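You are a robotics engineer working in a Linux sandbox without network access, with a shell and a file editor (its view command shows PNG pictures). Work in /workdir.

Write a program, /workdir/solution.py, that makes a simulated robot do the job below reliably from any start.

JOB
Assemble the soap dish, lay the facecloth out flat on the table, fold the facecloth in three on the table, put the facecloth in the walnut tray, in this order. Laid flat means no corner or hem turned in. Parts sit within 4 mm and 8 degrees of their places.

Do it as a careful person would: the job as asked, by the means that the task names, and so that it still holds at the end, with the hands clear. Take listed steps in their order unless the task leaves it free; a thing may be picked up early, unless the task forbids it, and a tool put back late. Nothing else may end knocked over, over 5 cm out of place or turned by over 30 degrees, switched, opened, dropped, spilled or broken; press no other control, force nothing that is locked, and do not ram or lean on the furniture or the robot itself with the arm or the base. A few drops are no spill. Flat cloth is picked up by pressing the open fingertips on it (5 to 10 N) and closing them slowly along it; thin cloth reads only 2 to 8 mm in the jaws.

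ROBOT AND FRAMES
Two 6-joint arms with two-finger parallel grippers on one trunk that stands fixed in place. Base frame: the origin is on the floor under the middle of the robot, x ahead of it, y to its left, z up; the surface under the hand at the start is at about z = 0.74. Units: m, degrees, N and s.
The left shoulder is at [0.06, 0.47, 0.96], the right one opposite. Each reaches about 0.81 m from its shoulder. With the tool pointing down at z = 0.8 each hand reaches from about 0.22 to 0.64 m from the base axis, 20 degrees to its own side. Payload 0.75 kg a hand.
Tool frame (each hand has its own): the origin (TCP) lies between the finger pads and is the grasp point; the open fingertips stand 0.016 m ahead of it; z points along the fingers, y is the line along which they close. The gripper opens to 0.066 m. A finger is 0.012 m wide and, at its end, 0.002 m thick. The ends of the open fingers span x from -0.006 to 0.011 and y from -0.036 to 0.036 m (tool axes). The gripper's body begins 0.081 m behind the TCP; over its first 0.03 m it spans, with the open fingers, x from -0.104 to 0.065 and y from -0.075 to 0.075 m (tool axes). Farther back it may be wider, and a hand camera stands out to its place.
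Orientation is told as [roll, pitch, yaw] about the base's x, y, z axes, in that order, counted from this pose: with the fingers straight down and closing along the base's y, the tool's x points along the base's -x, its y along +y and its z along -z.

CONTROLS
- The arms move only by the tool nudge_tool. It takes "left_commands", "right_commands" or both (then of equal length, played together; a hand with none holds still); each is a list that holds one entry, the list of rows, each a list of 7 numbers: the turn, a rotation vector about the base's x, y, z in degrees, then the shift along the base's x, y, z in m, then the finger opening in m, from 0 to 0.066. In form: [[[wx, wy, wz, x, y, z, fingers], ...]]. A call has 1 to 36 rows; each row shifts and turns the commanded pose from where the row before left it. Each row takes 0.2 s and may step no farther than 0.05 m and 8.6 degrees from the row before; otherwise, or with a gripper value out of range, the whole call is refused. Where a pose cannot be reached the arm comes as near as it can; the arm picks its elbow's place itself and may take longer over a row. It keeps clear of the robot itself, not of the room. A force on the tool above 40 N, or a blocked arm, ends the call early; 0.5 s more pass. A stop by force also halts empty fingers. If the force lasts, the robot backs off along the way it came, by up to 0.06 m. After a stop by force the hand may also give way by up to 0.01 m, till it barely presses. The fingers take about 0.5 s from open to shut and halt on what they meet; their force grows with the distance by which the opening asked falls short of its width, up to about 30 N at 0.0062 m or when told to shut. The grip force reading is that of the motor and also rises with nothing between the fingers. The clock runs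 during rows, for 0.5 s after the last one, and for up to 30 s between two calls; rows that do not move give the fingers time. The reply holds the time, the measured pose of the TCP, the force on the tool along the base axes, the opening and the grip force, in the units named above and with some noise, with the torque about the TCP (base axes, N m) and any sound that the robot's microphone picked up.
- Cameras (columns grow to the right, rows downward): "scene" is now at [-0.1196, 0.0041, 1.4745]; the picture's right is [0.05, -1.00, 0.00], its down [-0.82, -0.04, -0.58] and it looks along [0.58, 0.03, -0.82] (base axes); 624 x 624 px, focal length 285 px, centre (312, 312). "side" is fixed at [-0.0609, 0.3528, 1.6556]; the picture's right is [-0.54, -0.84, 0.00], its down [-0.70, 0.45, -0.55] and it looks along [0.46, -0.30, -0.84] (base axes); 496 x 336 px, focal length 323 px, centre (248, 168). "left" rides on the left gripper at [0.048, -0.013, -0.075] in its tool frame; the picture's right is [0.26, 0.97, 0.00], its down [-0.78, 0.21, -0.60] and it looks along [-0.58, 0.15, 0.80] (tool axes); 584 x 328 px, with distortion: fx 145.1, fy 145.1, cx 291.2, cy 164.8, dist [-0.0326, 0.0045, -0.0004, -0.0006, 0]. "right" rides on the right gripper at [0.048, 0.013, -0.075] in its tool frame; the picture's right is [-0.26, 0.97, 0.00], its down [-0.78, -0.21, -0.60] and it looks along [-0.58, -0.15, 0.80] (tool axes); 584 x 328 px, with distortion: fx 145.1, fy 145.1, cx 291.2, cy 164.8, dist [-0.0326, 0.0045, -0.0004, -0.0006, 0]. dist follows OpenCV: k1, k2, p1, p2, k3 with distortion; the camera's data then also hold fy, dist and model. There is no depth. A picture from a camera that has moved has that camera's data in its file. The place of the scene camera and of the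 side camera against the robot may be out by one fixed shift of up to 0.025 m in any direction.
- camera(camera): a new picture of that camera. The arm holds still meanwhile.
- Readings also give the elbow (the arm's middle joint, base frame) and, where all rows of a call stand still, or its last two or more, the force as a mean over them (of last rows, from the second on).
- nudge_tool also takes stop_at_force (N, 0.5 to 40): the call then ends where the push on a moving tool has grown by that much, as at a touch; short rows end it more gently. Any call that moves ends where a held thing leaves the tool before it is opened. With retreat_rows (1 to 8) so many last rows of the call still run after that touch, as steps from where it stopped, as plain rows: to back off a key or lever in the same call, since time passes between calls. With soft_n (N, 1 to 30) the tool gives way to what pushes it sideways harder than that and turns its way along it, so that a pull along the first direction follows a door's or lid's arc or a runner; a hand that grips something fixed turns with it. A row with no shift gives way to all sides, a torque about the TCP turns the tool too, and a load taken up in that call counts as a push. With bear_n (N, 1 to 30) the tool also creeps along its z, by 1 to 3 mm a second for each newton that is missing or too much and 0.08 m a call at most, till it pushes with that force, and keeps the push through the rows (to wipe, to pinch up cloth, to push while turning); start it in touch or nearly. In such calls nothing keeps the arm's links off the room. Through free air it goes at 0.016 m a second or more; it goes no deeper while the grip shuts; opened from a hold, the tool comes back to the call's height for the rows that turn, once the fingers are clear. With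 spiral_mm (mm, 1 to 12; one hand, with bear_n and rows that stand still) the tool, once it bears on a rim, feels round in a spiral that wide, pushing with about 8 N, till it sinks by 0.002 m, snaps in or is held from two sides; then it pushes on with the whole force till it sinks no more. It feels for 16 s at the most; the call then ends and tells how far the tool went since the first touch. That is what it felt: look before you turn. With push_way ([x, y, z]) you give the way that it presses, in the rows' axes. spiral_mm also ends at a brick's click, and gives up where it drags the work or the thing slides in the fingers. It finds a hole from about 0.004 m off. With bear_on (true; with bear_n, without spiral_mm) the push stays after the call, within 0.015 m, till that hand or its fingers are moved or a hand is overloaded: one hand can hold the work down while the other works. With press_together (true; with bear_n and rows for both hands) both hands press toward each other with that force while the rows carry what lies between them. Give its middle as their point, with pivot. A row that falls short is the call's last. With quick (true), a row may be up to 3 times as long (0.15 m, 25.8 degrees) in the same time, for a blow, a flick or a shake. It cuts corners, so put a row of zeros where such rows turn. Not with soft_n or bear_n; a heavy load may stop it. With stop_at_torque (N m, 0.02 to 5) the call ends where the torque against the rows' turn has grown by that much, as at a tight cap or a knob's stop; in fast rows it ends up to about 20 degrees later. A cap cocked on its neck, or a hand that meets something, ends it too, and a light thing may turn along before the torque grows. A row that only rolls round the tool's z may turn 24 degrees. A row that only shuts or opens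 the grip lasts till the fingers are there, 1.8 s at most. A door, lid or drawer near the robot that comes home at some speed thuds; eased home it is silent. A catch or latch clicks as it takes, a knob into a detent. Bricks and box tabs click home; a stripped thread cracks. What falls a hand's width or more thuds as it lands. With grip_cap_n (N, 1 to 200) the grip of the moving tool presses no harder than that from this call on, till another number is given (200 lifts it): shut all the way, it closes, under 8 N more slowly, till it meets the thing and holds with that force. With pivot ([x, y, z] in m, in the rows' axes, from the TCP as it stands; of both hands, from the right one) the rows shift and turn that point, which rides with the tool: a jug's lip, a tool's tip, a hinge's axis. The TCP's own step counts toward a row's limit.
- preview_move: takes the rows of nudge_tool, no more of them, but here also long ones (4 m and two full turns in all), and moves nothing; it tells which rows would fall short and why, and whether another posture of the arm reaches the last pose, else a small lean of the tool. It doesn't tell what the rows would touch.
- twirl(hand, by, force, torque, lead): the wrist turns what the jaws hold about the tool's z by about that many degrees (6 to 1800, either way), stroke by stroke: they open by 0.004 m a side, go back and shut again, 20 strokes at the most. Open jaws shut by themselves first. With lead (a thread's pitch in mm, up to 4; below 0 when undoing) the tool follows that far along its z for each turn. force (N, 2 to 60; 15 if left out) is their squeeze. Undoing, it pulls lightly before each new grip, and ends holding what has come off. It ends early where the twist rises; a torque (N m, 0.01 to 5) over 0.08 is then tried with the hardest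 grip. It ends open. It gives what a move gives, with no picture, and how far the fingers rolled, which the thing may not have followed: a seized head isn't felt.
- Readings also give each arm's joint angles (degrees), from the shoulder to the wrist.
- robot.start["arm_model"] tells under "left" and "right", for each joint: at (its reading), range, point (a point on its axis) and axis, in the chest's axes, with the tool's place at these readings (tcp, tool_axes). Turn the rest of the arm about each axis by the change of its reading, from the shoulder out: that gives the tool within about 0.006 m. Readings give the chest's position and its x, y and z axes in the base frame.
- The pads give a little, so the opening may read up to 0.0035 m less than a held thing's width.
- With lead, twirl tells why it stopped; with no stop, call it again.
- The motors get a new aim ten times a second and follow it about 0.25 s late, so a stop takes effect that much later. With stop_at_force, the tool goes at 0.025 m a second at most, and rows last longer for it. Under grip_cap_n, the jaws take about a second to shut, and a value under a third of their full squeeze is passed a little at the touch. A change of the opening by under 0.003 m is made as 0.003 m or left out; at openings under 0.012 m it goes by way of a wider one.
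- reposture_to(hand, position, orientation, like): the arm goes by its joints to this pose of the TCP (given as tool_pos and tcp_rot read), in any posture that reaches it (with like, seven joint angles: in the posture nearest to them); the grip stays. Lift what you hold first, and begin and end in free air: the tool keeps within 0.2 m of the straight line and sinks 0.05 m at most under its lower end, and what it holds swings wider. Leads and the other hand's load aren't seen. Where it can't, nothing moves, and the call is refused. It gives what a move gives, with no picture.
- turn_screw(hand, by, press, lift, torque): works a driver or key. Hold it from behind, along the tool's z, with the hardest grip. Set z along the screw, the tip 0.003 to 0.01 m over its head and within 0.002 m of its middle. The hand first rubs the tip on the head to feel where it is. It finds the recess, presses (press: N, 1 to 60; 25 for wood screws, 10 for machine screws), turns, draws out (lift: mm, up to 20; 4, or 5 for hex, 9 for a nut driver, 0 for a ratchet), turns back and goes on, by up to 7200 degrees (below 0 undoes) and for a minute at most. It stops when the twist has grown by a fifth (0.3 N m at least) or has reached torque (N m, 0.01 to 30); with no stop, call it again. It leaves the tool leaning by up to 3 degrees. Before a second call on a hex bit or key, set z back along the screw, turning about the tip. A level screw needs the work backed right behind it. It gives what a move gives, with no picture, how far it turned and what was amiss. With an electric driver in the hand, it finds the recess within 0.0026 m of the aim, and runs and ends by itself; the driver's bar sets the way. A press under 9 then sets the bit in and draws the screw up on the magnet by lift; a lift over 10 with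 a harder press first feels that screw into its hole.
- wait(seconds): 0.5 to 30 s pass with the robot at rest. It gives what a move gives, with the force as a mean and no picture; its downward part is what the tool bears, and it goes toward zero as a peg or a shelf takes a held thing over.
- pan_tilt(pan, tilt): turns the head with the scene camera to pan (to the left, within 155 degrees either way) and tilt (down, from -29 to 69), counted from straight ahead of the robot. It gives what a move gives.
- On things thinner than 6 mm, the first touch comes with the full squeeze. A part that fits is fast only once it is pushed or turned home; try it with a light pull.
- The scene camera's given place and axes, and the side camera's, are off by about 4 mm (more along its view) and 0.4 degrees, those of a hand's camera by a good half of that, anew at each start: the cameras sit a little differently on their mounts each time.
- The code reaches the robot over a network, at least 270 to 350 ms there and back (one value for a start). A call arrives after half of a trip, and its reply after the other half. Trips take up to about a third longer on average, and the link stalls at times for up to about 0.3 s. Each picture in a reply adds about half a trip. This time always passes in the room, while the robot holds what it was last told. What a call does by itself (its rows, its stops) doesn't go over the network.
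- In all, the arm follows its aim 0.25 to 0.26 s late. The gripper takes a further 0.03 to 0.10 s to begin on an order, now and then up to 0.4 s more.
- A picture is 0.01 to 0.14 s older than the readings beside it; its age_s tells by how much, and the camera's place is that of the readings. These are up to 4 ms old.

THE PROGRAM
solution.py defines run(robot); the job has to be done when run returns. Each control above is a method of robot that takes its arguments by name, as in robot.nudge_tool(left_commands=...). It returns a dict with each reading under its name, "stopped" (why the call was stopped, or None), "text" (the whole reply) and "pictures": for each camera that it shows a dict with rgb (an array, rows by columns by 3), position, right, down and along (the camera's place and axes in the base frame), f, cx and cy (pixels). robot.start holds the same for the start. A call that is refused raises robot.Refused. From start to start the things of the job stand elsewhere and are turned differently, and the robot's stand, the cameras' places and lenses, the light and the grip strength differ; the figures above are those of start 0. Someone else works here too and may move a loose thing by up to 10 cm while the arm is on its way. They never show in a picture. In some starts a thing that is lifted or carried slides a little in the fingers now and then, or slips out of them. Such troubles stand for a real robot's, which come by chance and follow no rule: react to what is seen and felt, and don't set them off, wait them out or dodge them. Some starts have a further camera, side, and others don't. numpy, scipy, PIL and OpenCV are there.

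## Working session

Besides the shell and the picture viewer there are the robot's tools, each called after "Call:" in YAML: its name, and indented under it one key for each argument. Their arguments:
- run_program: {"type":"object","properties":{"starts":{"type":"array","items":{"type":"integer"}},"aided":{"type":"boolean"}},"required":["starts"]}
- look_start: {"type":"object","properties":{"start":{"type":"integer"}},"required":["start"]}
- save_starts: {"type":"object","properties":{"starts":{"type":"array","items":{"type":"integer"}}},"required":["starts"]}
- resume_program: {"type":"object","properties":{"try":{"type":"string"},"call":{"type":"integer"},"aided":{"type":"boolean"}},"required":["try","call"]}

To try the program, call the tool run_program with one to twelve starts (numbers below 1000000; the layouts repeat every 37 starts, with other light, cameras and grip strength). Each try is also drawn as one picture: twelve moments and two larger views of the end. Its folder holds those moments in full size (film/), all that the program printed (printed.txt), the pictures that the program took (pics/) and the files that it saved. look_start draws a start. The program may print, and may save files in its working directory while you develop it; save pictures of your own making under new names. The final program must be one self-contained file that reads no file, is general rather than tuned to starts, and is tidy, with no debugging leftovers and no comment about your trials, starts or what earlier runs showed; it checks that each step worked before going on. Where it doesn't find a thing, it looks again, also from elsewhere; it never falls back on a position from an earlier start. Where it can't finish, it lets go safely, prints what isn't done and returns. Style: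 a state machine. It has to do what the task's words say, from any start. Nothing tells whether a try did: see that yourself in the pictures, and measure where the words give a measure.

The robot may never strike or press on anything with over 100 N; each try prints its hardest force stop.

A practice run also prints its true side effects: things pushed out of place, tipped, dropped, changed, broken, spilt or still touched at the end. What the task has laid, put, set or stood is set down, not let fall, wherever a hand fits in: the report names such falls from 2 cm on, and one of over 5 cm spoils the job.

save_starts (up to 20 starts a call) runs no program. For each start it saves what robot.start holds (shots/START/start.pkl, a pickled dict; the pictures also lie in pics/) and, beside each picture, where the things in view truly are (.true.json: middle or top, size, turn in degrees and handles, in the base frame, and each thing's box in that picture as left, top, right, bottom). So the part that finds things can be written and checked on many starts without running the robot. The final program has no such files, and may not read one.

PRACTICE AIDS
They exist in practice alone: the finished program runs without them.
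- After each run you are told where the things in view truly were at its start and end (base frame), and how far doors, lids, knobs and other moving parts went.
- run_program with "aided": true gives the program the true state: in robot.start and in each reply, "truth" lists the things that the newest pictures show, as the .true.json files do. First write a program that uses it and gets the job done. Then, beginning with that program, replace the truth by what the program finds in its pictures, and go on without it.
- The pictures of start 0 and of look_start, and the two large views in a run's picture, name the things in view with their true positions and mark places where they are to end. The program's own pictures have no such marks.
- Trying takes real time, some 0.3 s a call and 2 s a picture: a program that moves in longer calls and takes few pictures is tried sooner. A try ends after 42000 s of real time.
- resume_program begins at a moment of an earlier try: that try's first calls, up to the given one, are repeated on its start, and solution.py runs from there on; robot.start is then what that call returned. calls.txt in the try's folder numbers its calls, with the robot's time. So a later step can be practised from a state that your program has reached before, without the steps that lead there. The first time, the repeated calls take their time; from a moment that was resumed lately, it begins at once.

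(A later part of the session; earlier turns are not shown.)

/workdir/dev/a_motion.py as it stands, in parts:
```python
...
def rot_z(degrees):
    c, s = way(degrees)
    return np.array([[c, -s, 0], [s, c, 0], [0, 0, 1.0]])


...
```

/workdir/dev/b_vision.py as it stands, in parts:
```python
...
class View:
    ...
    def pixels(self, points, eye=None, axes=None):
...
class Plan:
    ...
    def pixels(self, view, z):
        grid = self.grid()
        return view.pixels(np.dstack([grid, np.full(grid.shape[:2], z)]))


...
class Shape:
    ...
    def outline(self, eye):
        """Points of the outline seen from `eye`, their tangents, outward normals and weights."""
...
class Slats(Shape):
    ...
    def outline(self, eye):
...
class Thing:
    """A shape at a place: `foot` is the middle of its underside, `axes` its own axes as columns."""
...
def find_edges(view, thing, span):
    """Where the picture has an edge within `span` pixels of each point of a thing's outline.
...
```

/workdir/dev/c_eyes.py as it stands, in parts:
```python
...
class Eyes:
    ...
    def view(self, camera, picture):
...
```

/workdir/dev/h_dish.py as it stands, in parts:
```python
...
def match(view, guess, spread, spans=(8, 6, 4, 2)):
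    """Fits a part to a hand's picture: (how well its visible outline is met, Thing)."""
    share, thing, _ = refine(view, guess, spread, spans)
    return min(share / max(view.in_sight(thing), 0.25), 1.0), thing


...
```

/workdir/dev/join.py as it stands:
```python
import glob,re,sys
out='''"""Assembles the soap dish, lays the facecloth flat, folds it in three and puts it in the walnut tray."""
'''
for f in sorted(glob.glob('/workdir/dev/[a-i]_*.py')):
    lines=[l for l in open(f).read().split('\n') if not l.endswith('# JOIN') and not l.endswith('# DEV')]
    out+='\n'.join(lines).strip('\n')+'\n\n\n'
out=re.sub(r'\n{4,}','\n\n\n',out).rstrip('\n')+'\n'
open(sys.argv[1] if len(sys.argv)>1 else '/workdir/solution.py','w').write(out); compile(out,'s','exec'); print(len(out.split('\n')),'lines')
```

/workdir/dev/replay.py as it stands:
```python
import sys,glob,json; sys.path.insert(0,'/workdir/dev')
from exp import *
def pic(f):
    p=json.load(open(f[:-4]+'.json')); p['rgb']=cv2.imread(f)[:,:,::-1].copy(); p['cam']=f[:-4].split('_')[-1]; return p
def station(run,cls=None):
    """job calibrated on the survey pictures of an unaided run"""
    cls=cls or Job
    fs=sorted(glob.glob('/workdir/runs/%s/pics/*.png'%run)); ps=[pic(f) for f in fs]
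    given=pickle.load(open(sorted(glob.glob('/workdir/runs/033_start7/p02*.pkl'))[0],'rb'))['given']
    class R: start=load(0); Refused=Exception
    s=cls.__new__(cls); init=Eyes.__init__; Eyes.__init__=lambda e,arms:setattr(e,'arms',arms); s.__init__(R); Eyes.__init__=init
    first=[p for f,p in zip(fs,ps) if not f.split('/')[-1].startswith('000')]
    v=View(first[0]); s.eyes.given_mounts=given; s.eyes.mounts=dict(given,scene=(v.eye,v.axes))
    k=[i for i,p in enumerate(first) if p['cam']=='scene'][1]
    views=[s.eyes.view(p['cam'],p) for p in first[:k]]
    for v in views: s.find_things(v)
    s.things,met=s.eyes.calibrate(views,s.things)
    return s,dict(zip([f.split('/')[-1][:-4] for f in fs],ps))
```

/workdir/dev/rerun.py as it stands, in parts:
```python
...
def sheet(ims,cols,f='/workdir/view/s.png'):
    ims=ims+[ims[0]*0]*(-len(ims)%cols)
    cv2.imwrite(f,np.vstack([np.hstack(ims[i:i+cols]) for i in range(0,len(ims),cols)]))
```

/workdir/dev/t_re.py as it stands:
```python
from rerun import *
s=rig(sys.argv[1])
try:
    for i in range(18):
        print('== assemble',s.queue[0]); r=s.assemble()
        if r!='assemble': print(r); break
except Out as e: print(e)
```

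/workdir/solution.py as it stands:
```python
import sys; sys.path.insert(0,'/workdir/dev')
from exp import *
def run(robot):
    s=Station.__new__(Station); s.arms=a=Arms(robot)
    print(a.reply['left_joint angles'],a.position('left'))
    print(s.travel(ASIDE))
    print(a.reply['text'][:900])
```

View /workdir/view/s.png

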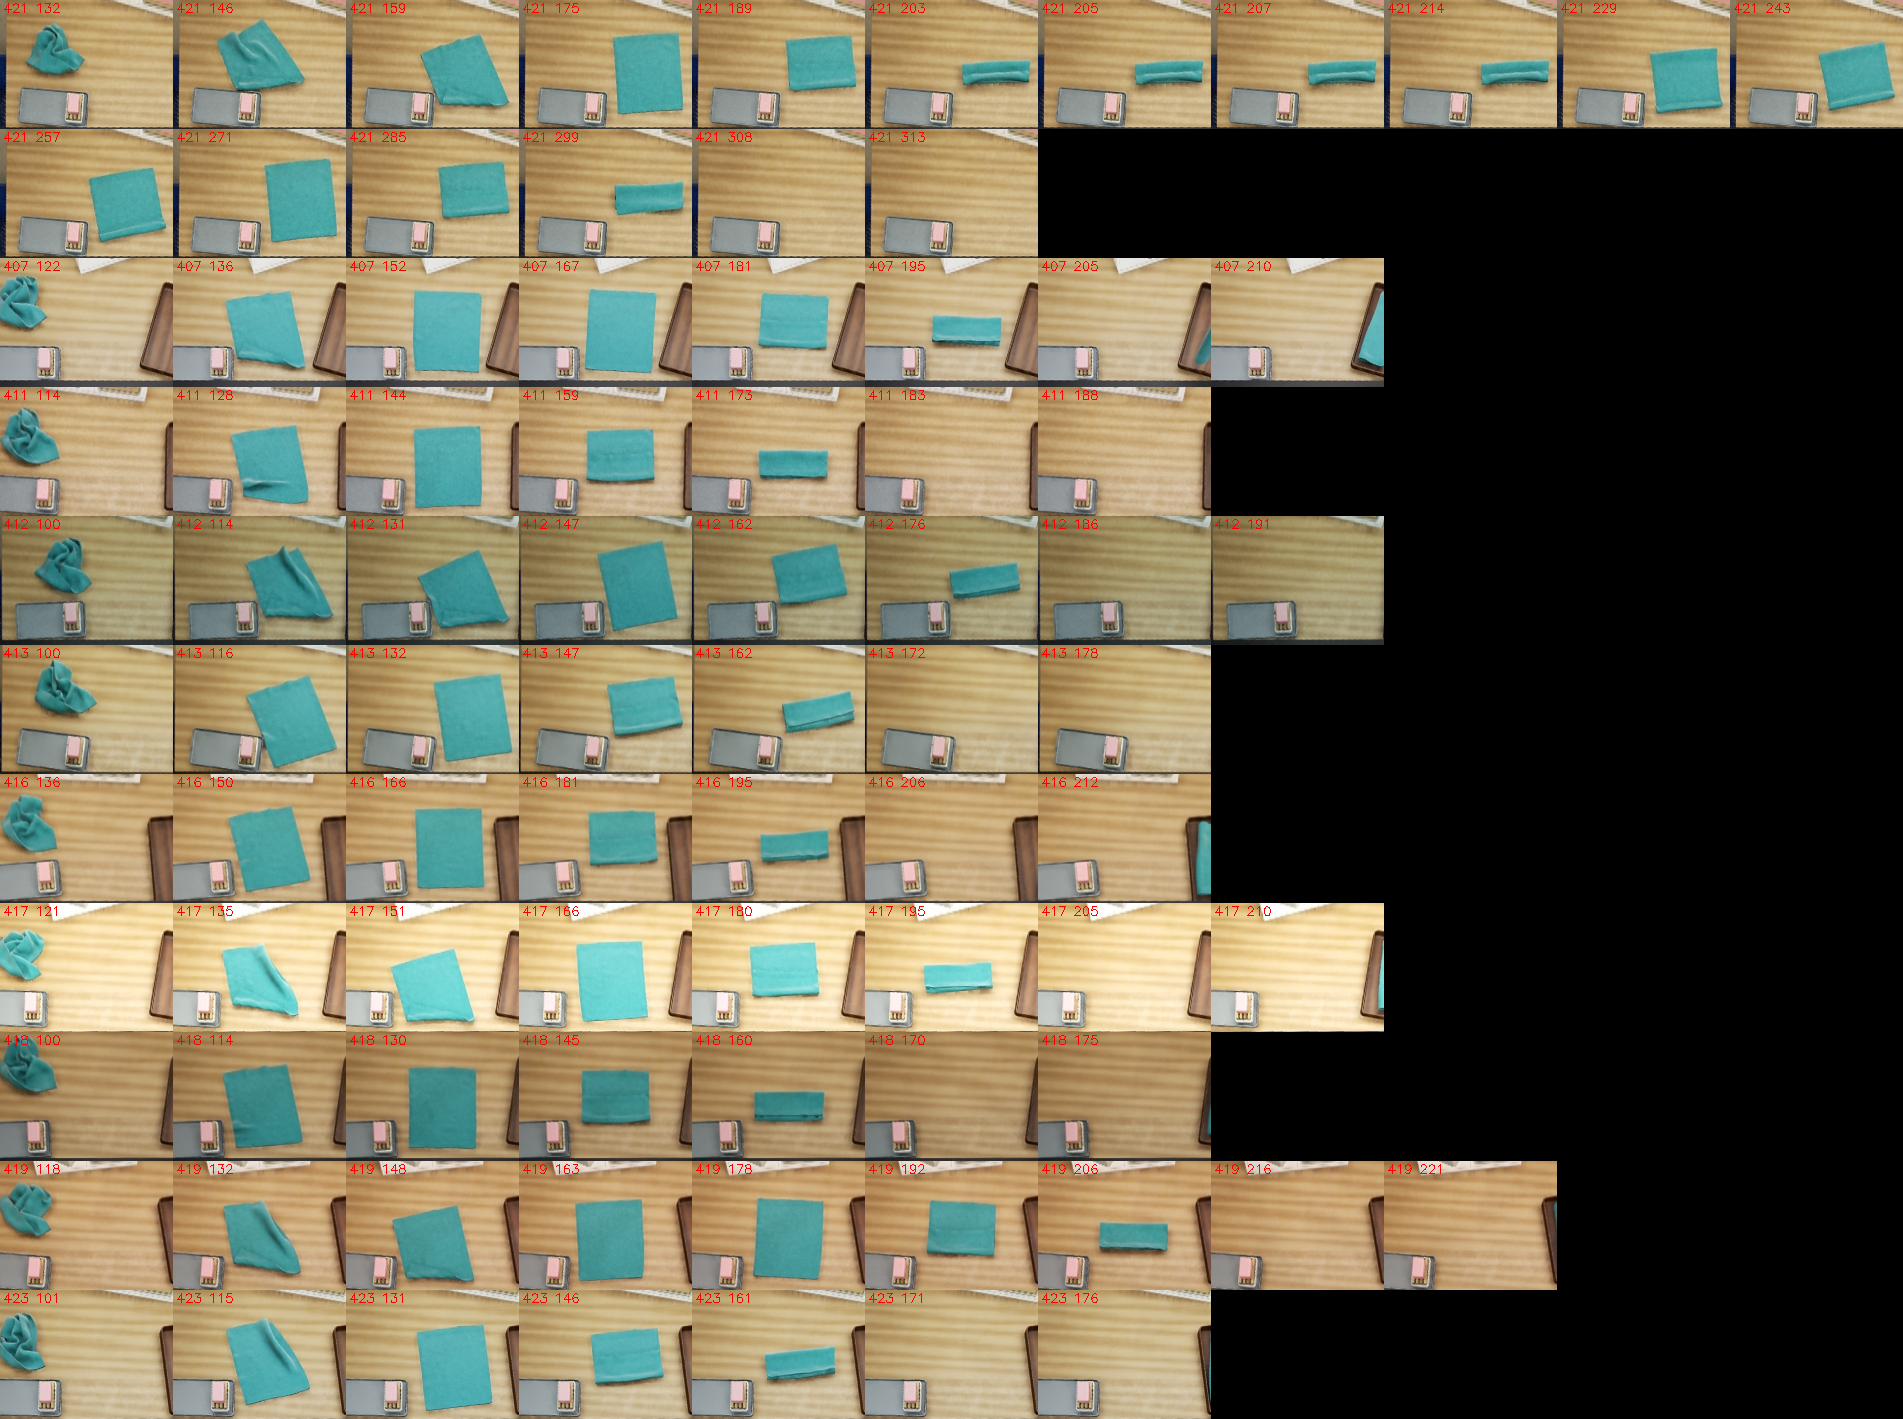

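```bash
cd /workdir && python3 dev/join.py && cp solution.py /tmp/s.py && wc -l solution.py && awk 'length>120' solution.py; python3 -m pyflakes solution.py 2>&1 | head; python3 -c "import ast;ast.parse(open('solution.py').read())"; grep -n "DEV\|JOIN" solution.py
```

```text
1771 lines
1770 solution.py
python3.13: No module named pyflakes
21:JOINT_GIVE = np.array([0.40, 0.47, 0.24, 2.5, 1.15, 2.5])                # degrees per N m
202:        lag = -JOINT_GIVE * self.torques(hand)
203:        rising, falling = (-JOINT_GIVE * self.friction[hand][s] for s in (1, -1))
646:JOINT_SPREAD = [1.5, 0.8, 1.0, 3.0, 2.0, 3.0]
727:        spread = np.r_[JOINT_SPREAD * 2, np.ravel(list(MOUNT_SPREAD.values())), [0.05, 0.05, 10.0] * len(things),
```

Call:
run_program:
  starts: [409,420,520,531,501,502,503,504,505,506,507,508]

```text
start 409: the program ran to its end; ended at 373 s after 176 calls; force stops 0; side effects: none; picture: runs/070_start409/film.png
truly, at the start (base frame, m): china soap dish middle [0.286, 0.238, 0.755], turned 2.0 degrees; bamboo soap rack middle [0.3, 0.353, 0.756], turned -173.0 degrees; pink rose soap middle [0.28, 0.426, 0.758], turned 2.0 degrees; facecloth middle [0.541, 0.34, 0.758], its own corners [[0.65, 0.362, 0.763], [0.539, 0.389, 0.743], [0.528, 0.413, 0.768], [0.479, 0.19, 0.743]], 36% lying open; table top [0.588, -0.128, 0.74], turned 90.0 degrees; walnut tray top [0.388, -0.327, 0.746], turned 83.0 degrees; grey soap tray middle [0.283, 0.326, 0.746], turned -88.0 degrees; walnut tray middle [0.388, -0.327, 0.753], turned -97.0 degrees
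truly, at the end (base frame, m): china soap dish middle [0.286, 0.235, 0.755], turned 2.0 degrees; bamboo soap rack middle [0.286, 0.234, 0.762], turned -178.0 degrees; pink rose soap middle [0.287, 0.235, 0.785], turned 2.0 degrees; facecloth middle [0.389, -0.319, 0.755], its own corners [[0.513, -0.392, 0.773], [0.24, -0.35, 0.76], [0.255, -0.255, 0.754], [0.526, -0.298, 0.759]], 35% lying open; table top [0.588, -0.128, 0.74], turned 90.0 degrees; walnut tray top [0.388, -0.327, 0.746], turned 83.0 degrees
The job is done.

start 420: the program ran to its end; ended at 365 s after 134 calls; force stops 0; side effects: none; picture: runs/070_start420/film.png
truly, at the start (base frame, m): china soap dish middle [0.295, 0.114, 0.755], turned 5.0 degrees; bamboo soap rack middle [0.287, 0.214, 0.756], turned 5.0 degrees; pink rose soap middle [0.279, 0.302, 0.758], turned 5.0 degrees; facecloth middle [0.582, 0.212, 0.757], its own corners [[0.692, 0.181, 0.747], [0.6, 0.258, 0.743], [0.561, 0.345, 0.768], [0.486, 0.093, 0.744]], 36% lying open; table top [0.588, -0.229, 0.74], turned 90.0 degrees; walnut tray top [0.424, -0.421, 0.746], turned 89.0 degrees; grey soap tray middle [0.287, 0.202, 0.746], turned -85.0 degrees
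truly, at the end (base frame, m): china soap dish middle [0.295, 0.112, 0.755], turned 5.0 degrees; bamboo soap rack middle [0.295, 0.113, 0.762], turned 5.0 degrees; pink rose soap middle [0.295, 0.112, 0.785], turned 5.0 degrees; facecloth middle [0.582, 0.212, 0.757], its own corners [[0.692, 0.181, 0.747], [0.6, 0.258, 0.743], [0.561, 0.345, 0.768], [0.486, 0.093, 0.744]], 36% lying open; table top [0.588, -0.229, 0.74], turned 90.0 degrees; walnut tray top [0.424, -0.421, 0.746], turned 89.0 degrees; walnut tray middle [0.424, -0.421, 0.753], turned -91.0 degrees
Stopped: too many attempts to explore. Not done: assemble the soap dish; lay the facecloth flat; fold it in three; put it in the walnut tray.

start 520: the program ran to its end; ended at 347 s after 152 calls; force stops 0; side effects: none; picture: runs/070_start520/film.png
truly, at the start (base frame, m): china soap dish middle [0.286, 0.238, 0.755], turned 2.0 degrees; bamboo soap rack middle [0.3, 0.353, 0.756], turned -173.0 degrees; pink rose soap middle [0.28, 0.426, 0.758], turned 2.0 degrees; facecloth middle [0.541, 0.34, 0.758], its own corners [[0.65, 0.362, 0.763], [0.539, 0.389, 0.743], [0.528, 0.413, 0.768], [0.479, 0.19, 0.743]], 36% lying open; table top [0.588, -0.129, 0.74], turned 90.0 degrees; walnut tray top [0.387, -0.327, 0.746], turned 83.0 degrees; grey soap tray middle [0.283, 0.326, 0.746], turned -88.0 degrees; walnut tray middle [0.387, -0.327, 0.753], turned -97.0 degrees
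truly, at the end (base frame, m): china soap dish middle [0.286, 0.236, 0.755], turned 2.0 degrees; bamboo soap rack middle [0.287, 0.235, 0.762], turned -178.0 degrees; pink rose soap middle [0.287, 0.235, 0.785], turned 1.0 degrees; facecloth middle [0.387, -0.335, 0.756], its own corners [[0.526, -0.299, 0.756], [0.252, -0.286, 0.758], [0.24, -0.378, 0.763], [0.514, -0.388, 0.777]], 34% lying open; table top [0.588, -0.129, 0.74], turned 90.0 degrees; walnut tray top [0.387, -0.327, 0.746], turned 83.0 degrees
The job is done.

start 531: the program ran to its end; ended at 374 s after 160 calls; force stops 0; side effects: none; picture: runs/070_start531/film.png
truly, at the start (base frame, m): china soap dish middle [0.295, 0.114, 0.755], turned 5.0 degrees; bamboo soap rack middle [0.287, 0.214, 0.756], turned 5.0 degrees; pink rose soap middle [0.279, 0.302, 0.758], turned 5.0 degrees; facecloth middle [0.582, 0.212, 0.757], its own corners [[0.692, 0.181, 0.747], [0.6, 0.258, 0.743], [0.561, 0.345, 0.768], [0.486, 0.093, 0.744]], 36% lying open; table top [0.588, -0.229, 0.74], turned 90.0 degrees; walnut tray top [0.424, -0.421, 0.746], turned 89.0 degrees; grey soap tray middle [0.287, 0.202, 0.746], turned -85.0 degrees
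truly, at the end (base frame, m): china soap dish middle [0.295, 0.111, 0.755], turned 5.0 degrees; bamboo soap rack middle [0.295, 0.111, 0.762], turned 5.0 degrees; pink rose soap middle [0.295, 0.111, 0.785], turned 5.0 degrees; facecloth middle [0.428, -0.407, 0.757], its own corners [[0.552, -0.481, 0.756], [0.28, -0.441, 0.761], [0.289, -0.36, 0.769], [0.56, -0.401, 0.774]], 34% lying open; table top [0.588, -0.229, 0.74], turned 90.0 degrees; walnut tray top [0.424, -0.421, 0.746], turned 89.0 degrees; walnut tray middle [0.424, -0.421, 0.753], turned -91.0 degrees
The job is done.

start 501: the program ran to its end; ended at 378 s after 161 calls; force stops 0; side effects: none; picture: runs/070_start501/film.png
truly, at the start (base frame, m): china soap dish middle [0.274, 0.133, 0.755], turned -1.0 degrees; bamboo soap rack middle [0.275, 0.233, 0.756], turned -1.0 degrees; pink rose soap middle [0.276, 0.321, 0.758], turned -1.0 degrees; facecloth middle [0.549, 0.226, 0.758], its own corners [[0.661, 0.229, 0.744], [0.552, 0.273, 0.743], [0.555, 0.283, 0.759], [0.475, 0.085, 0.744]], 35% lying open; table top [0.588, -0.229, 0.74], turned 90.0 degrees; walnut tray top [0.391, -0.42, 0.746], turned 97.0 degrees; grey soap tray middle [0.275, 0.221, 0.746], turned -91.0 degrees
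truly, at the end (base frame, m): china soap dish middle [0.274, 0.13, 0.755], turned -1.0 degrees; bamboo soap rack middle [0.274, 0.131, 0.762], turned 0.0 degrees; pink rose soap middle [0.274, 0.13, 0.785], turned 0.0 degrees; facecloth middle [0.395, -0.408, 0.756], its own corners [[0.527, -0.438, 0.771], [0.255, -0.451, 0.778], [0.252, -0.382, 0.759], [0.524, -0.359, 0.76]], 35% lying open; table top [0.588, -0.229, 0.74], turned 90.0 degrees; walnut tray top [0.391, -0.42, 0.746], turned 97.0 degrees; walnut tray middle [0.391, -0.42, 0.753], turned -83.0 degrees
The job is done.

start 502: the program ran to its end; ended at 337 s after 149 calls; force stops 0; side effects: none; picture: runs/070_start502/film.png
truly, at the start (base frame, m): china soap dish middle [0.318, 0.23, 0.755], turned 7.0 degrees; bamboo soap rack middle [0.305, 0.329, 0.756], turned 7.0 degrees; pink rose soap middle [0.294, 0.416, 0.758], turned 7.0 degrees; facecloth middle [0.537, 0.339, 0.758], its own corners [[0.647, 0.307, 0.743], [0.551, 0.386, 0.743], [0.548, 0.393, 0.759], [0.455, 0.212, 0.743]], 35% lying open; table top [0.588, -0.129, 0.74], turned 90.0 degrees; walnut tray top [0.409, -0.352, 0.746], turned 88.0 degrees; grey soap tray middle [0.307, 0.317, 0.746], turned -83.0 degrees; walnut tray middle [0.409, -0.352, 0.753], turned -92.0 degrees
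truly, at the end (base frame, m): china soap dish middle [0.318, 0.228, 0.755], turned 7.0 degrees; bamboo soap rack middle [0.318, 0.228, 0.762], turned 7.0 degrees; pink rose soap middle [0.318, 0.228, 0.785], turned 7.0 degrees; facecloth middle [0.408, -0.342, 0.756], its own corners [[0.534, -0.41, 0.758], [0.263, -0.38, 0.768], [0.267, -0.299, 0.755], [0.541, -0.327, 0.769]], 34% lying open; table top [0.588, -0.129, 0.74], turned 90.0 degrees; walnut tray top [0.409, -0.352, 0.746], turned 88.0 degrees
The job is done.

start 503: the program ran to its end; ended at 409 s after 184 calls; force stops 0; side effects: none; picture: runs/070_start503/film.png
truly, at the start (base frame, m): china soap dish middle [0.275, 0.233, 0.755], turned -6.0 degrees; bamboo soap rack middle [0.285, 0.332, 0.756], turned -6.0 degrees; pink rose soap middle [0.294, 0.42, 0.758], turned -6.0 degrees; facecloth middle [0.518, 0.364, 0.757], its own corners [[0.634, 0.348, 0.745], [0.531, 0.409, 0.743], [0.54, 0.443, 0.76], [0.444, 0.239, 0.744]], 34% lying open; table top [0.588, -0.129, 0.74], turned 90.0 degrees; walnut tray top [0.442, -0.384, 0.746], turned 72.0 degrees; grey soap tray middle [0.284, 0.32, 0.746], turned -96.0 degrees
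truly, at the end (base frame, m): china soap dish middle [0.275, 0.231, 0.755], turned -5.0 degrees; bamboo soap rack middle [0.275, 0.231, 0.762], turned -5.0 degrees; pink rose soap middle [0.275, 0.231, 0.785], turned -5.0 degrees; facecloth middle [0.446, -0.375, 0.757], its own corners [[0.547, -0.478, 0.752], [0.294, -0.379, 0.764], [0.321, -0.292, 0.756], [0.576, -0.397, 0.774]], 36% lying open; table top [0.588, -0.129, 0.74], turned 90.0 degrees; walnut tray top [0.442, -0.384, 0.746], turned 72.0 degrees
The job is done.

start 504: the program ran to its end; ended at 325 s after 149 calls; force stops 0; side effects: none; picture: runs/070_start504/film.png
truly, at the start (base frame, m): china soap dish middle [0.313, 0.199, 0.755], turned -3.0 degrees; bamboo soap rack middle [0.318, 0.299, 0.756], turned -3.0 degrees; pink rose soap middle [0.323, 0.387, 0.758], turned -3.0 degrees; facecloth middle [0.524, 0.362, 0.757], its own corners [[0.634, 0.328, 0.747], [0.544, 0.402, 0.743], [0.51, 0.496, 0.769], [0.421, 0.248, 0.744]], 37% lying open; table top [0.588, -0.128, 0.74], turned 90.0 degrees; walnut tray top [0.403, -0.355, 0.746], turned 67.0 degrees; grey soap tray middle [0.318, 0.287, 0.746], turned -93.0 degrees
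truly, at the end (base frame, m): china soap dish middle [0.313, 0.197, 0.755], turned -3.0 degrees; bamboo soap rack middle [0.313, 0.196, 0.762], turned -2.0 degrees; pink rose soap middle [0.312, 0.196, 0.785], turned -3.0 degrees; facecloth middle [0.417, -0.348, 0.757], its own corners [[0.503, -0.469, 0.755], [0.27, -0.338, 0.754], [0.3, -0.273, 0.77], [0.543, -0.4, 0.764]], 35% lying open; table top [0.588, -0.128, 0.74], turned 90.0 degrees; walnut tray top [0.403, -0.355, 0.746], turned 67.0 degrees
The job is done.

start 505: the program ran to its end; ended at 330 s after 150 calls; force stops 0; side effects: none; picture: runs/070_start505/film.png
truly, at the start (base frame, m): china soap dish middle [0.283, 0.199, 0.755], turned -3.0 degrees; bamboo soap rack middle [0.289, 0.299, 0.756], turned -3.0 degrees; pink rose soap middle [0.294, 0.387, 0.758], turned -3.0 degrees; facecloth middle [0.562, 0.26, 0.757], its own corners [[0.681, 0.263, 0.745], [0.567, 0.303, 0.742], [0.571, 0.331, 0.762], [0.496, 0.126, 0.744]], 35% lying open; table top [0.588, -0.178, 0.74], turned 90.0 degrees; walnut tray top [0.431, -0.372, 0.746], turned 102.0 degrees; grey soap tray middle [0.288, 0.287, 0.746], turned -93.0 degrees; walnut tray middle [0.431, -0.372, 0.753], turned -78.0 degrees
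truly, at the end (base frame, m): china soap dish middle [0.284, 0.199, 0.755], turned -3.0 degrees; bamboo soap rack middle [0.284, 0.198, 0.762], turned -3.0 degrees; pink rose soap middle [0.285, 0.198, 0.785], turned -4.0 degrees; facecloth middle [0.431, -0.365, 0.756], its own corners [[0.568, -0.408, 0.77], [0.295, -0.424, 0.767], [0.284, -0.347, 0.756], [0.558, -0.318, 0.774]], 34% lying open; table top [0.588, -0.178, 0.74], turned 90.0 degrees; walnut tray top [0.431, -0.372, 0.746], turned 102.0 degrees
The job is done.

start 506: the program ran to its end; ended at 399 s after 177 calls; force stops 0; side effects: none; picture: runs/070_start506/film.png
truly, at the start (base frame, m): china soap dish middle [0.281, 0.136, 0.755], turned -3.0 degrees; bamboo soap rack middle [0.286, 0.236, 0.756], turned -3.0 degrees; pink rose soap middle [0.292, 0.324, 0.758], turned -3.0 degrees; facecloth middle [0.56, 0.236, 0.757], its own corners [[0.68, 0.199, 0.743], [0.582, 0.281, 0.743], [0.578, 0.325, 0.755], [0.496, 0.116, 0.743]], 34% lying open; table top [0.588, -0.228, 0.74], turned 90.0 degrees; walnut tray top [0.434, -0.423, 0.746], turned 95.0 degrees; grey soap tray middle [0.286, 0.224, 0.746], turned -93.0 degrees
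truly, at the end (base frame, m): china soap dish middle [0.281, 0.134, 0.755], turned -4.0 degrees; bamboo soap rack middle [0.281, 0.135, 0.762], turned -3.0 degrees; pink rose soap middle [0.281, 0.133, 0.785], turned -3.0 degrees; facecloth middle [0.436, -0.432, 0.755], its own corners [[0.567, -0.372, 0.755], [0.296, -0.41, 0.759], [0.306, -0.504, 0.762], [0.573, -0.465, 0.772]], 35% lying open; table top [0.588, -0.228, 0.74], turned 90.0 degrees; walnut tray top [0.434, -0.423, 0.746], turned 95.0 degrees; walnut tray middle [0.434, -0.423, 0.753], turned -85.0 degrees
The job is done.

start 507: the program ran to its end; ended at 410 s after 174 calls; force stops 0; side effects: none; picture: runs/070_start507/film.png
truly, at the start (base frame, m): china soap dish middle [0.306, 0.197, 0.755], turned 2.0 degrees; bamboo soap rack middle [0.302, 0.297, 0.756], turned 2.0 degrees; pink rose soap middle [0.298, 0.385, 0.758], turned 2.0 degrees; facecloth middle [0.533, 0.27, 0.758], its own corners [[0.654, 0.251, 0.743], [0.533, 0.307, 0.743], [0.542, 0.342, 0.763], [0.498, 0.138, 0.743]], 33% lying open; table top [0.588, -0.178, 0.74], turned 90.0 degrees; walnut tray top [0.389, -0.384, 0.746], turned 104.0 degrees; grey soap tray middle [0.302, 0.285, 0.746], turned -88.0 degrees; walnut tray middle [0.389, -0.384, 0.753], turned -76.0 degrees
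truly, at the end (base frame, m): china soap dish middle [0.306, 0.194, 0.755], turned 3.0 degrees; bamboo soap rack middle [0.305, 0.193, 0.762], turned 3.0 degrees; pink rose soap middle [0.306, 0.192, 0.785], turned 3.0 degrees; facecloth middle [0.399, -0.389, 0.755], its own corners [[0.518, -0.309, 0.755], [0.256, -0.394, 0.755], [0.277, -0.479, 0.762], [0.541, -0.407, 0.759]], 36% lying open; table top [0.588, -0.178, 0.74], turned 90.0 degrees; walnut tray top [0.389, -0.384, 0.746], turned 104.0 degrees
The job is done.

start 508: the program ran to its end; ended at 391 s after 170 calls; force stops 0; side effects: none; picture: runs/070_start508/film.png
truly, at the start (base frame, m): china soap dish middle [0.257, 0.184, 0.755], turned 4.0 degrees; bamboo soap rack middle [0.25, 0.284, 0.756], turned 4.0 degrees; pink rose soap middle [0.243, 0.371, 0.758], turned 4.0 degrees; facecloth middle [0.517, 0.257, 0.76], its own corners [[0.614, 0.28, 0.756], [0.512, 0.312, 0.743], [0.532, 0.344, 0.766], [0.456, 0.144, 0.743]], 28% lying open; table top [0.538, -0.178, 0.74], turned 90.0 degrees; walnut tray top [0.4, -0.416, 0.746], turned 66.0 degrees; grey soap tray middle [0.251, 0.272, 0.746], turned -86.0 degrees; walnut tray middle [0.4, -0.416, 0.753], turned -114.0 degrees
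truly, at the end (base frame, m): china soap dish middle [0.258, 0.181, 0.755], turned 4.0 degrees; bamboo soap rack middle [0.259, 0.181, 0.762], turned 4.0 degrees; pink rose soap middle [0.258, 0.18, 0.785], turned 4.0 degrees; facecloth middle [0.4, -0.407, 0.758], its own corners [[0.536, -0.426, 0.762], [0.292, -0.318, 0.773], [0.252, -0.393, 0.762], [0.495, -0.518, 0.765]], 34% lying open; table top [0.538, -0.178, 0.74], turned 90.0 degrees; walnut tray top [0.4, -0.416, 0.746], turned 66.0 degrees; walnut tray middle [0.4, -0.416, 0.753], turned -114.0 degrees
The job is done.
```

```bash
cd /workdir/dev && python3 t_re.py 070_start420 | grep -v "  off "; cd ..; ls runs/070_start420/pics | grep png | tr '\n' ' '; python3 - <<'E'
import glob,cv2,numpy as np
fs=sorted(glob.glob('runs/070_start420/pics/*_left.png'))
fs=[f for f in fs if int(f.split('/')[-1][:3])>85][:12]
ims=[]
for f in fs:
    im=cv2.imread(f).copy(); cv2.putText(im,f.split('/')[-1][:3],(3,20),0,0.7,(0,0,255),2); ims.append(im)
cv2.imwrite('view/s.png',np.vstack([np.hstack(ims[i:i+3]) for i in range(0,12,3)]))
E
```

```text
== assemble 022_left
      dish [298.3 115.7 746. ] yaw 5.3 tilt 0.1 quality 0.91
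      rack [289.4 215.3 746.6] yaw 5.4 tilt 0.1 quality 0.96
      rack [289.9 215.5 746.3] yaw 5.4 tilt 0.1 quality 0.99
      dish again [-0.1  0.2 -0. ] 0.35 of 0.35
== assemble 061_left
      rack [298.3 114.7 751.6] yaw 5.4 tilt 0.0 quality 0.99
      dish round rack [297.4 114.  746. ] yaw 5.4 quality 0.67
      soap [282.  299.9 750.7] yaw 5.1 tilt 12.1 quality 0.67
      soap [282.5 303.6 746.6] yaw 5.3 tilt 0.0 quality 0.90
      soap [282.2 303.1 746.5] yaw 5.5 tilt 0.0 quality 0.91
      dish again [ 1.4  0.2 -0. ] 0.26 of 0.26
== assemble 100_left
      soap [297.9 112.8 772. ] yaw 4.8 tilt 0.0 quality 0.47
      looked for soap left None
      looked for rack left None
      looked for dish left None
      soap [298.1 109.2 777.1] yaw 4.9 tilt 12.4 quality 0.46
      looked for soap scene [0.298 0.112 0.772]
      looked for rack scene None
      looked for dish scene None
      soap [298.  109.4 776.9] yaw 5.1 tilt 12.5 quality 0.46
explore
000_left.png 000_right.png 000_scene.png 000_side.png 002_scene.png 005_left.png 006_right.png 008_left.png 009_right.png 012_left.png 015_right.png 018_scene.png 022_left.png 026_left.png 029_left.png 037_left.png 040_left.png 044_left.png 047_left.png 051_left.png 055_left.png 061_left.png 065_left.png 069_left.png 072_left.png 080_left.png 083_left.png 087_left.png 090_left.png 094_left.png 100_left.png 102_left.png 106_left.png 108_scene.png 112_left.png 114_scene.png 117_left.png 119_right.png 122_left.png 124_scene.png 127_left.png 129_right.png 132_left.png 134_scene.png 136_left.png 139_right.png 141_left.png 144_scene.png 147_left.png 149_right.png 152_left.png 154_scene.png 157_left.png 159_right.png 161_left.png 
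```

View /workdir/view/s.png

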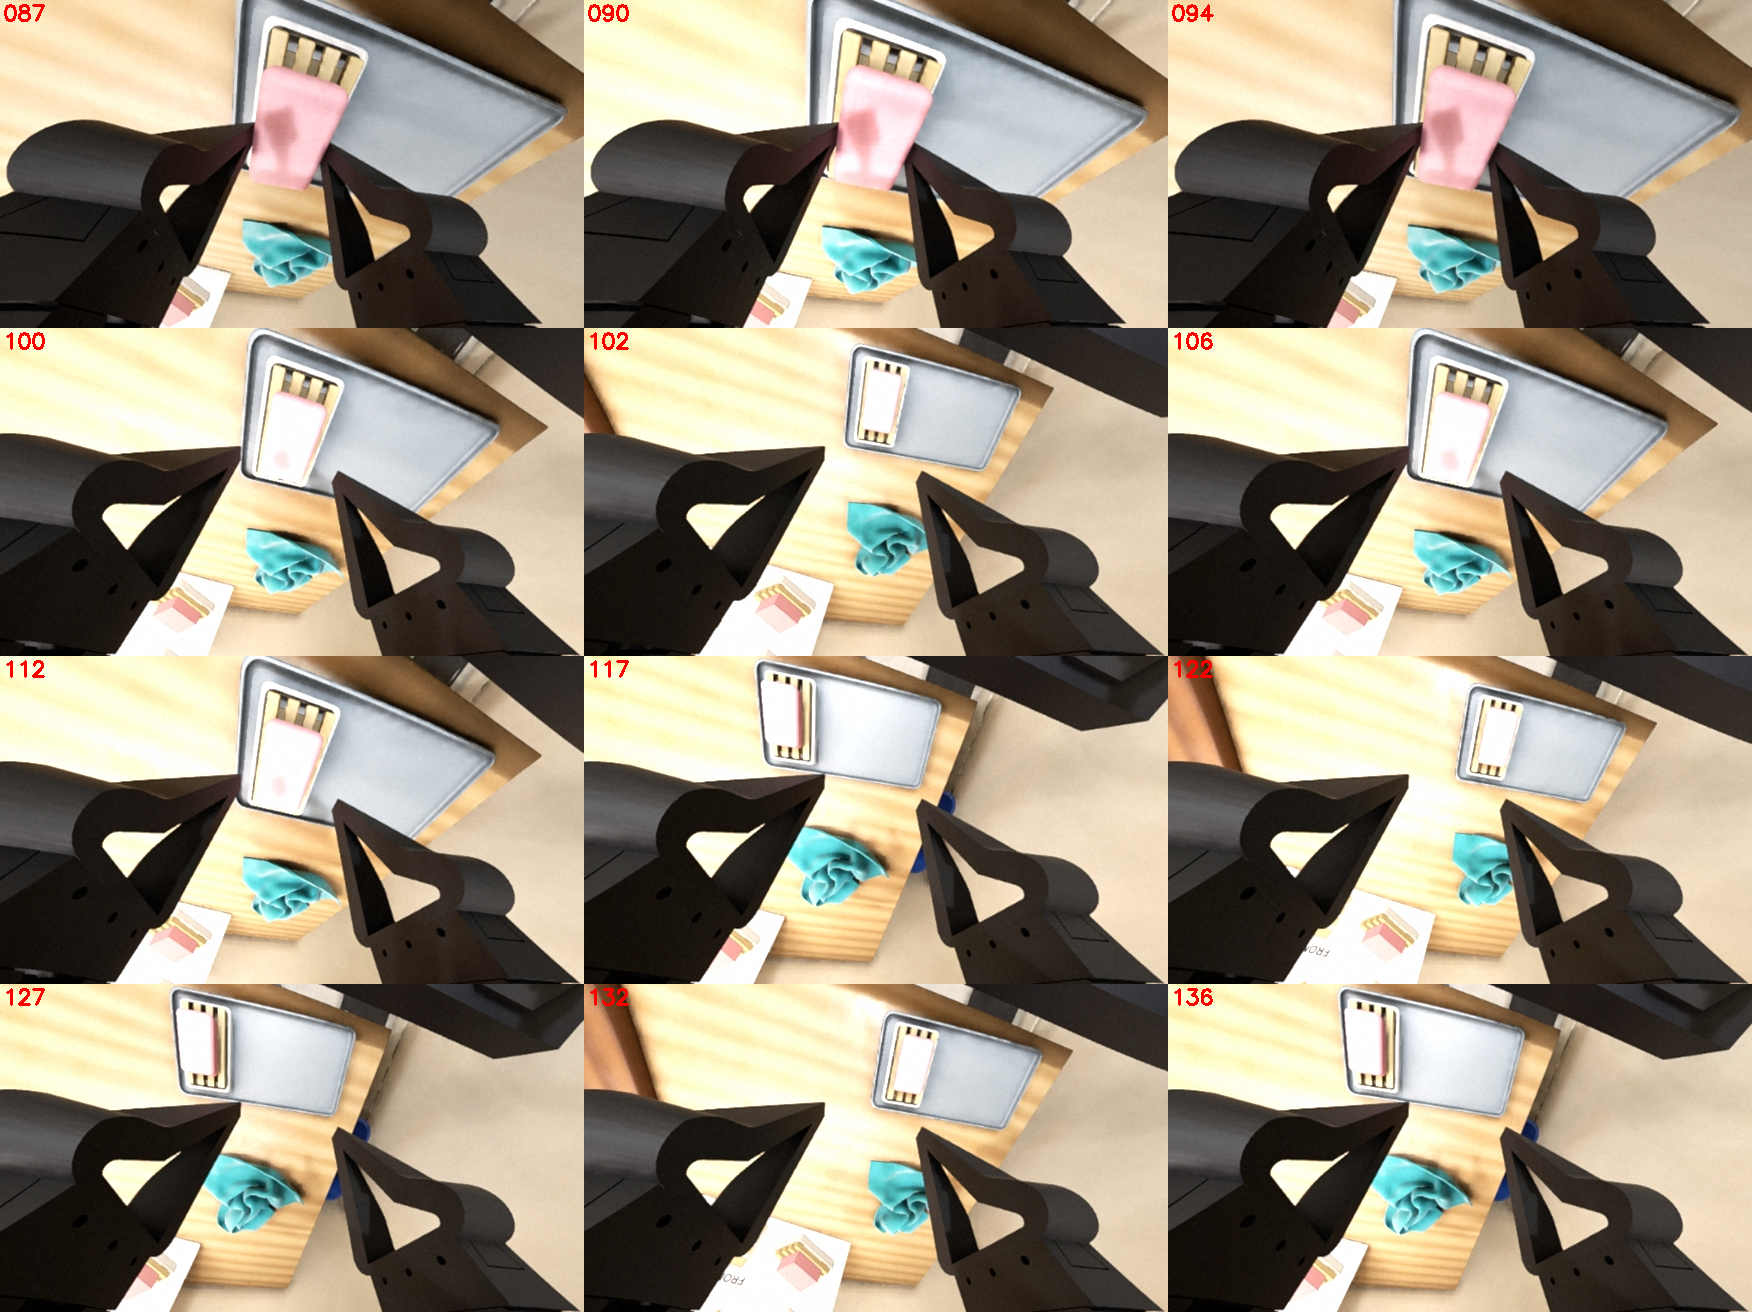

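```bash
cd /workdir/dev && cat > t_glare.py <<'E'
from rerun import *
s,P=station('070_start420')
ims=[]
for key,foot in (('100_left',[0.2979,0.1135,0.772]),('106_left',[0.2979,0.1135,0.772]),('065_left',[0.2823,0.3033,0.746]),('069_left',[0.2823,0.3033,0.746])):
    v=s.eyes.view('left',P[key]); t=Thing('soap',foot,rot_z(5.3))
    q,f=match(v,t,LYING_FLAT); print(key,q,f.foot)
    pts,px,n,w=find_edges(v,t,3)
    c=np.int32(v.pixels(t.top))-[45,65]; k=6
    im=cv2.resize(np.uint8(v.rgb[c[1]:c[1]+130,c[0]:c[0]+90,::-1]),None,fx=k,fy=k,interpolation=cv2.INTER_CUBIC)
    for p in v.pixels(t.foot+t.shape.outline((v.eye-t.foot)@t.axes)[0]@t.axes.T): cv2.circle(im,tuple(np.int32((p-c+0.5)*k)),2,(255,0,0),-1)
    for p,ww in zip(px,w): cv2.circle(im,tuple(np.int32((p-c+0.5)*k)),1+int(3*ww),(0,160,0),1)
    ims.append(im)
sheet(ims,4)
E
python3 t_glare.py
```

```text
100_left 0.478934831225995 [0.298 0.113 0.772]
106_left 0.45324936939269 [0.298 0.113 0.772]
065_left 0.5537760203953871 [0.282 0.303 0.746]
069_left 0.9017646801225918 [0.282 0.304 0.747]
```

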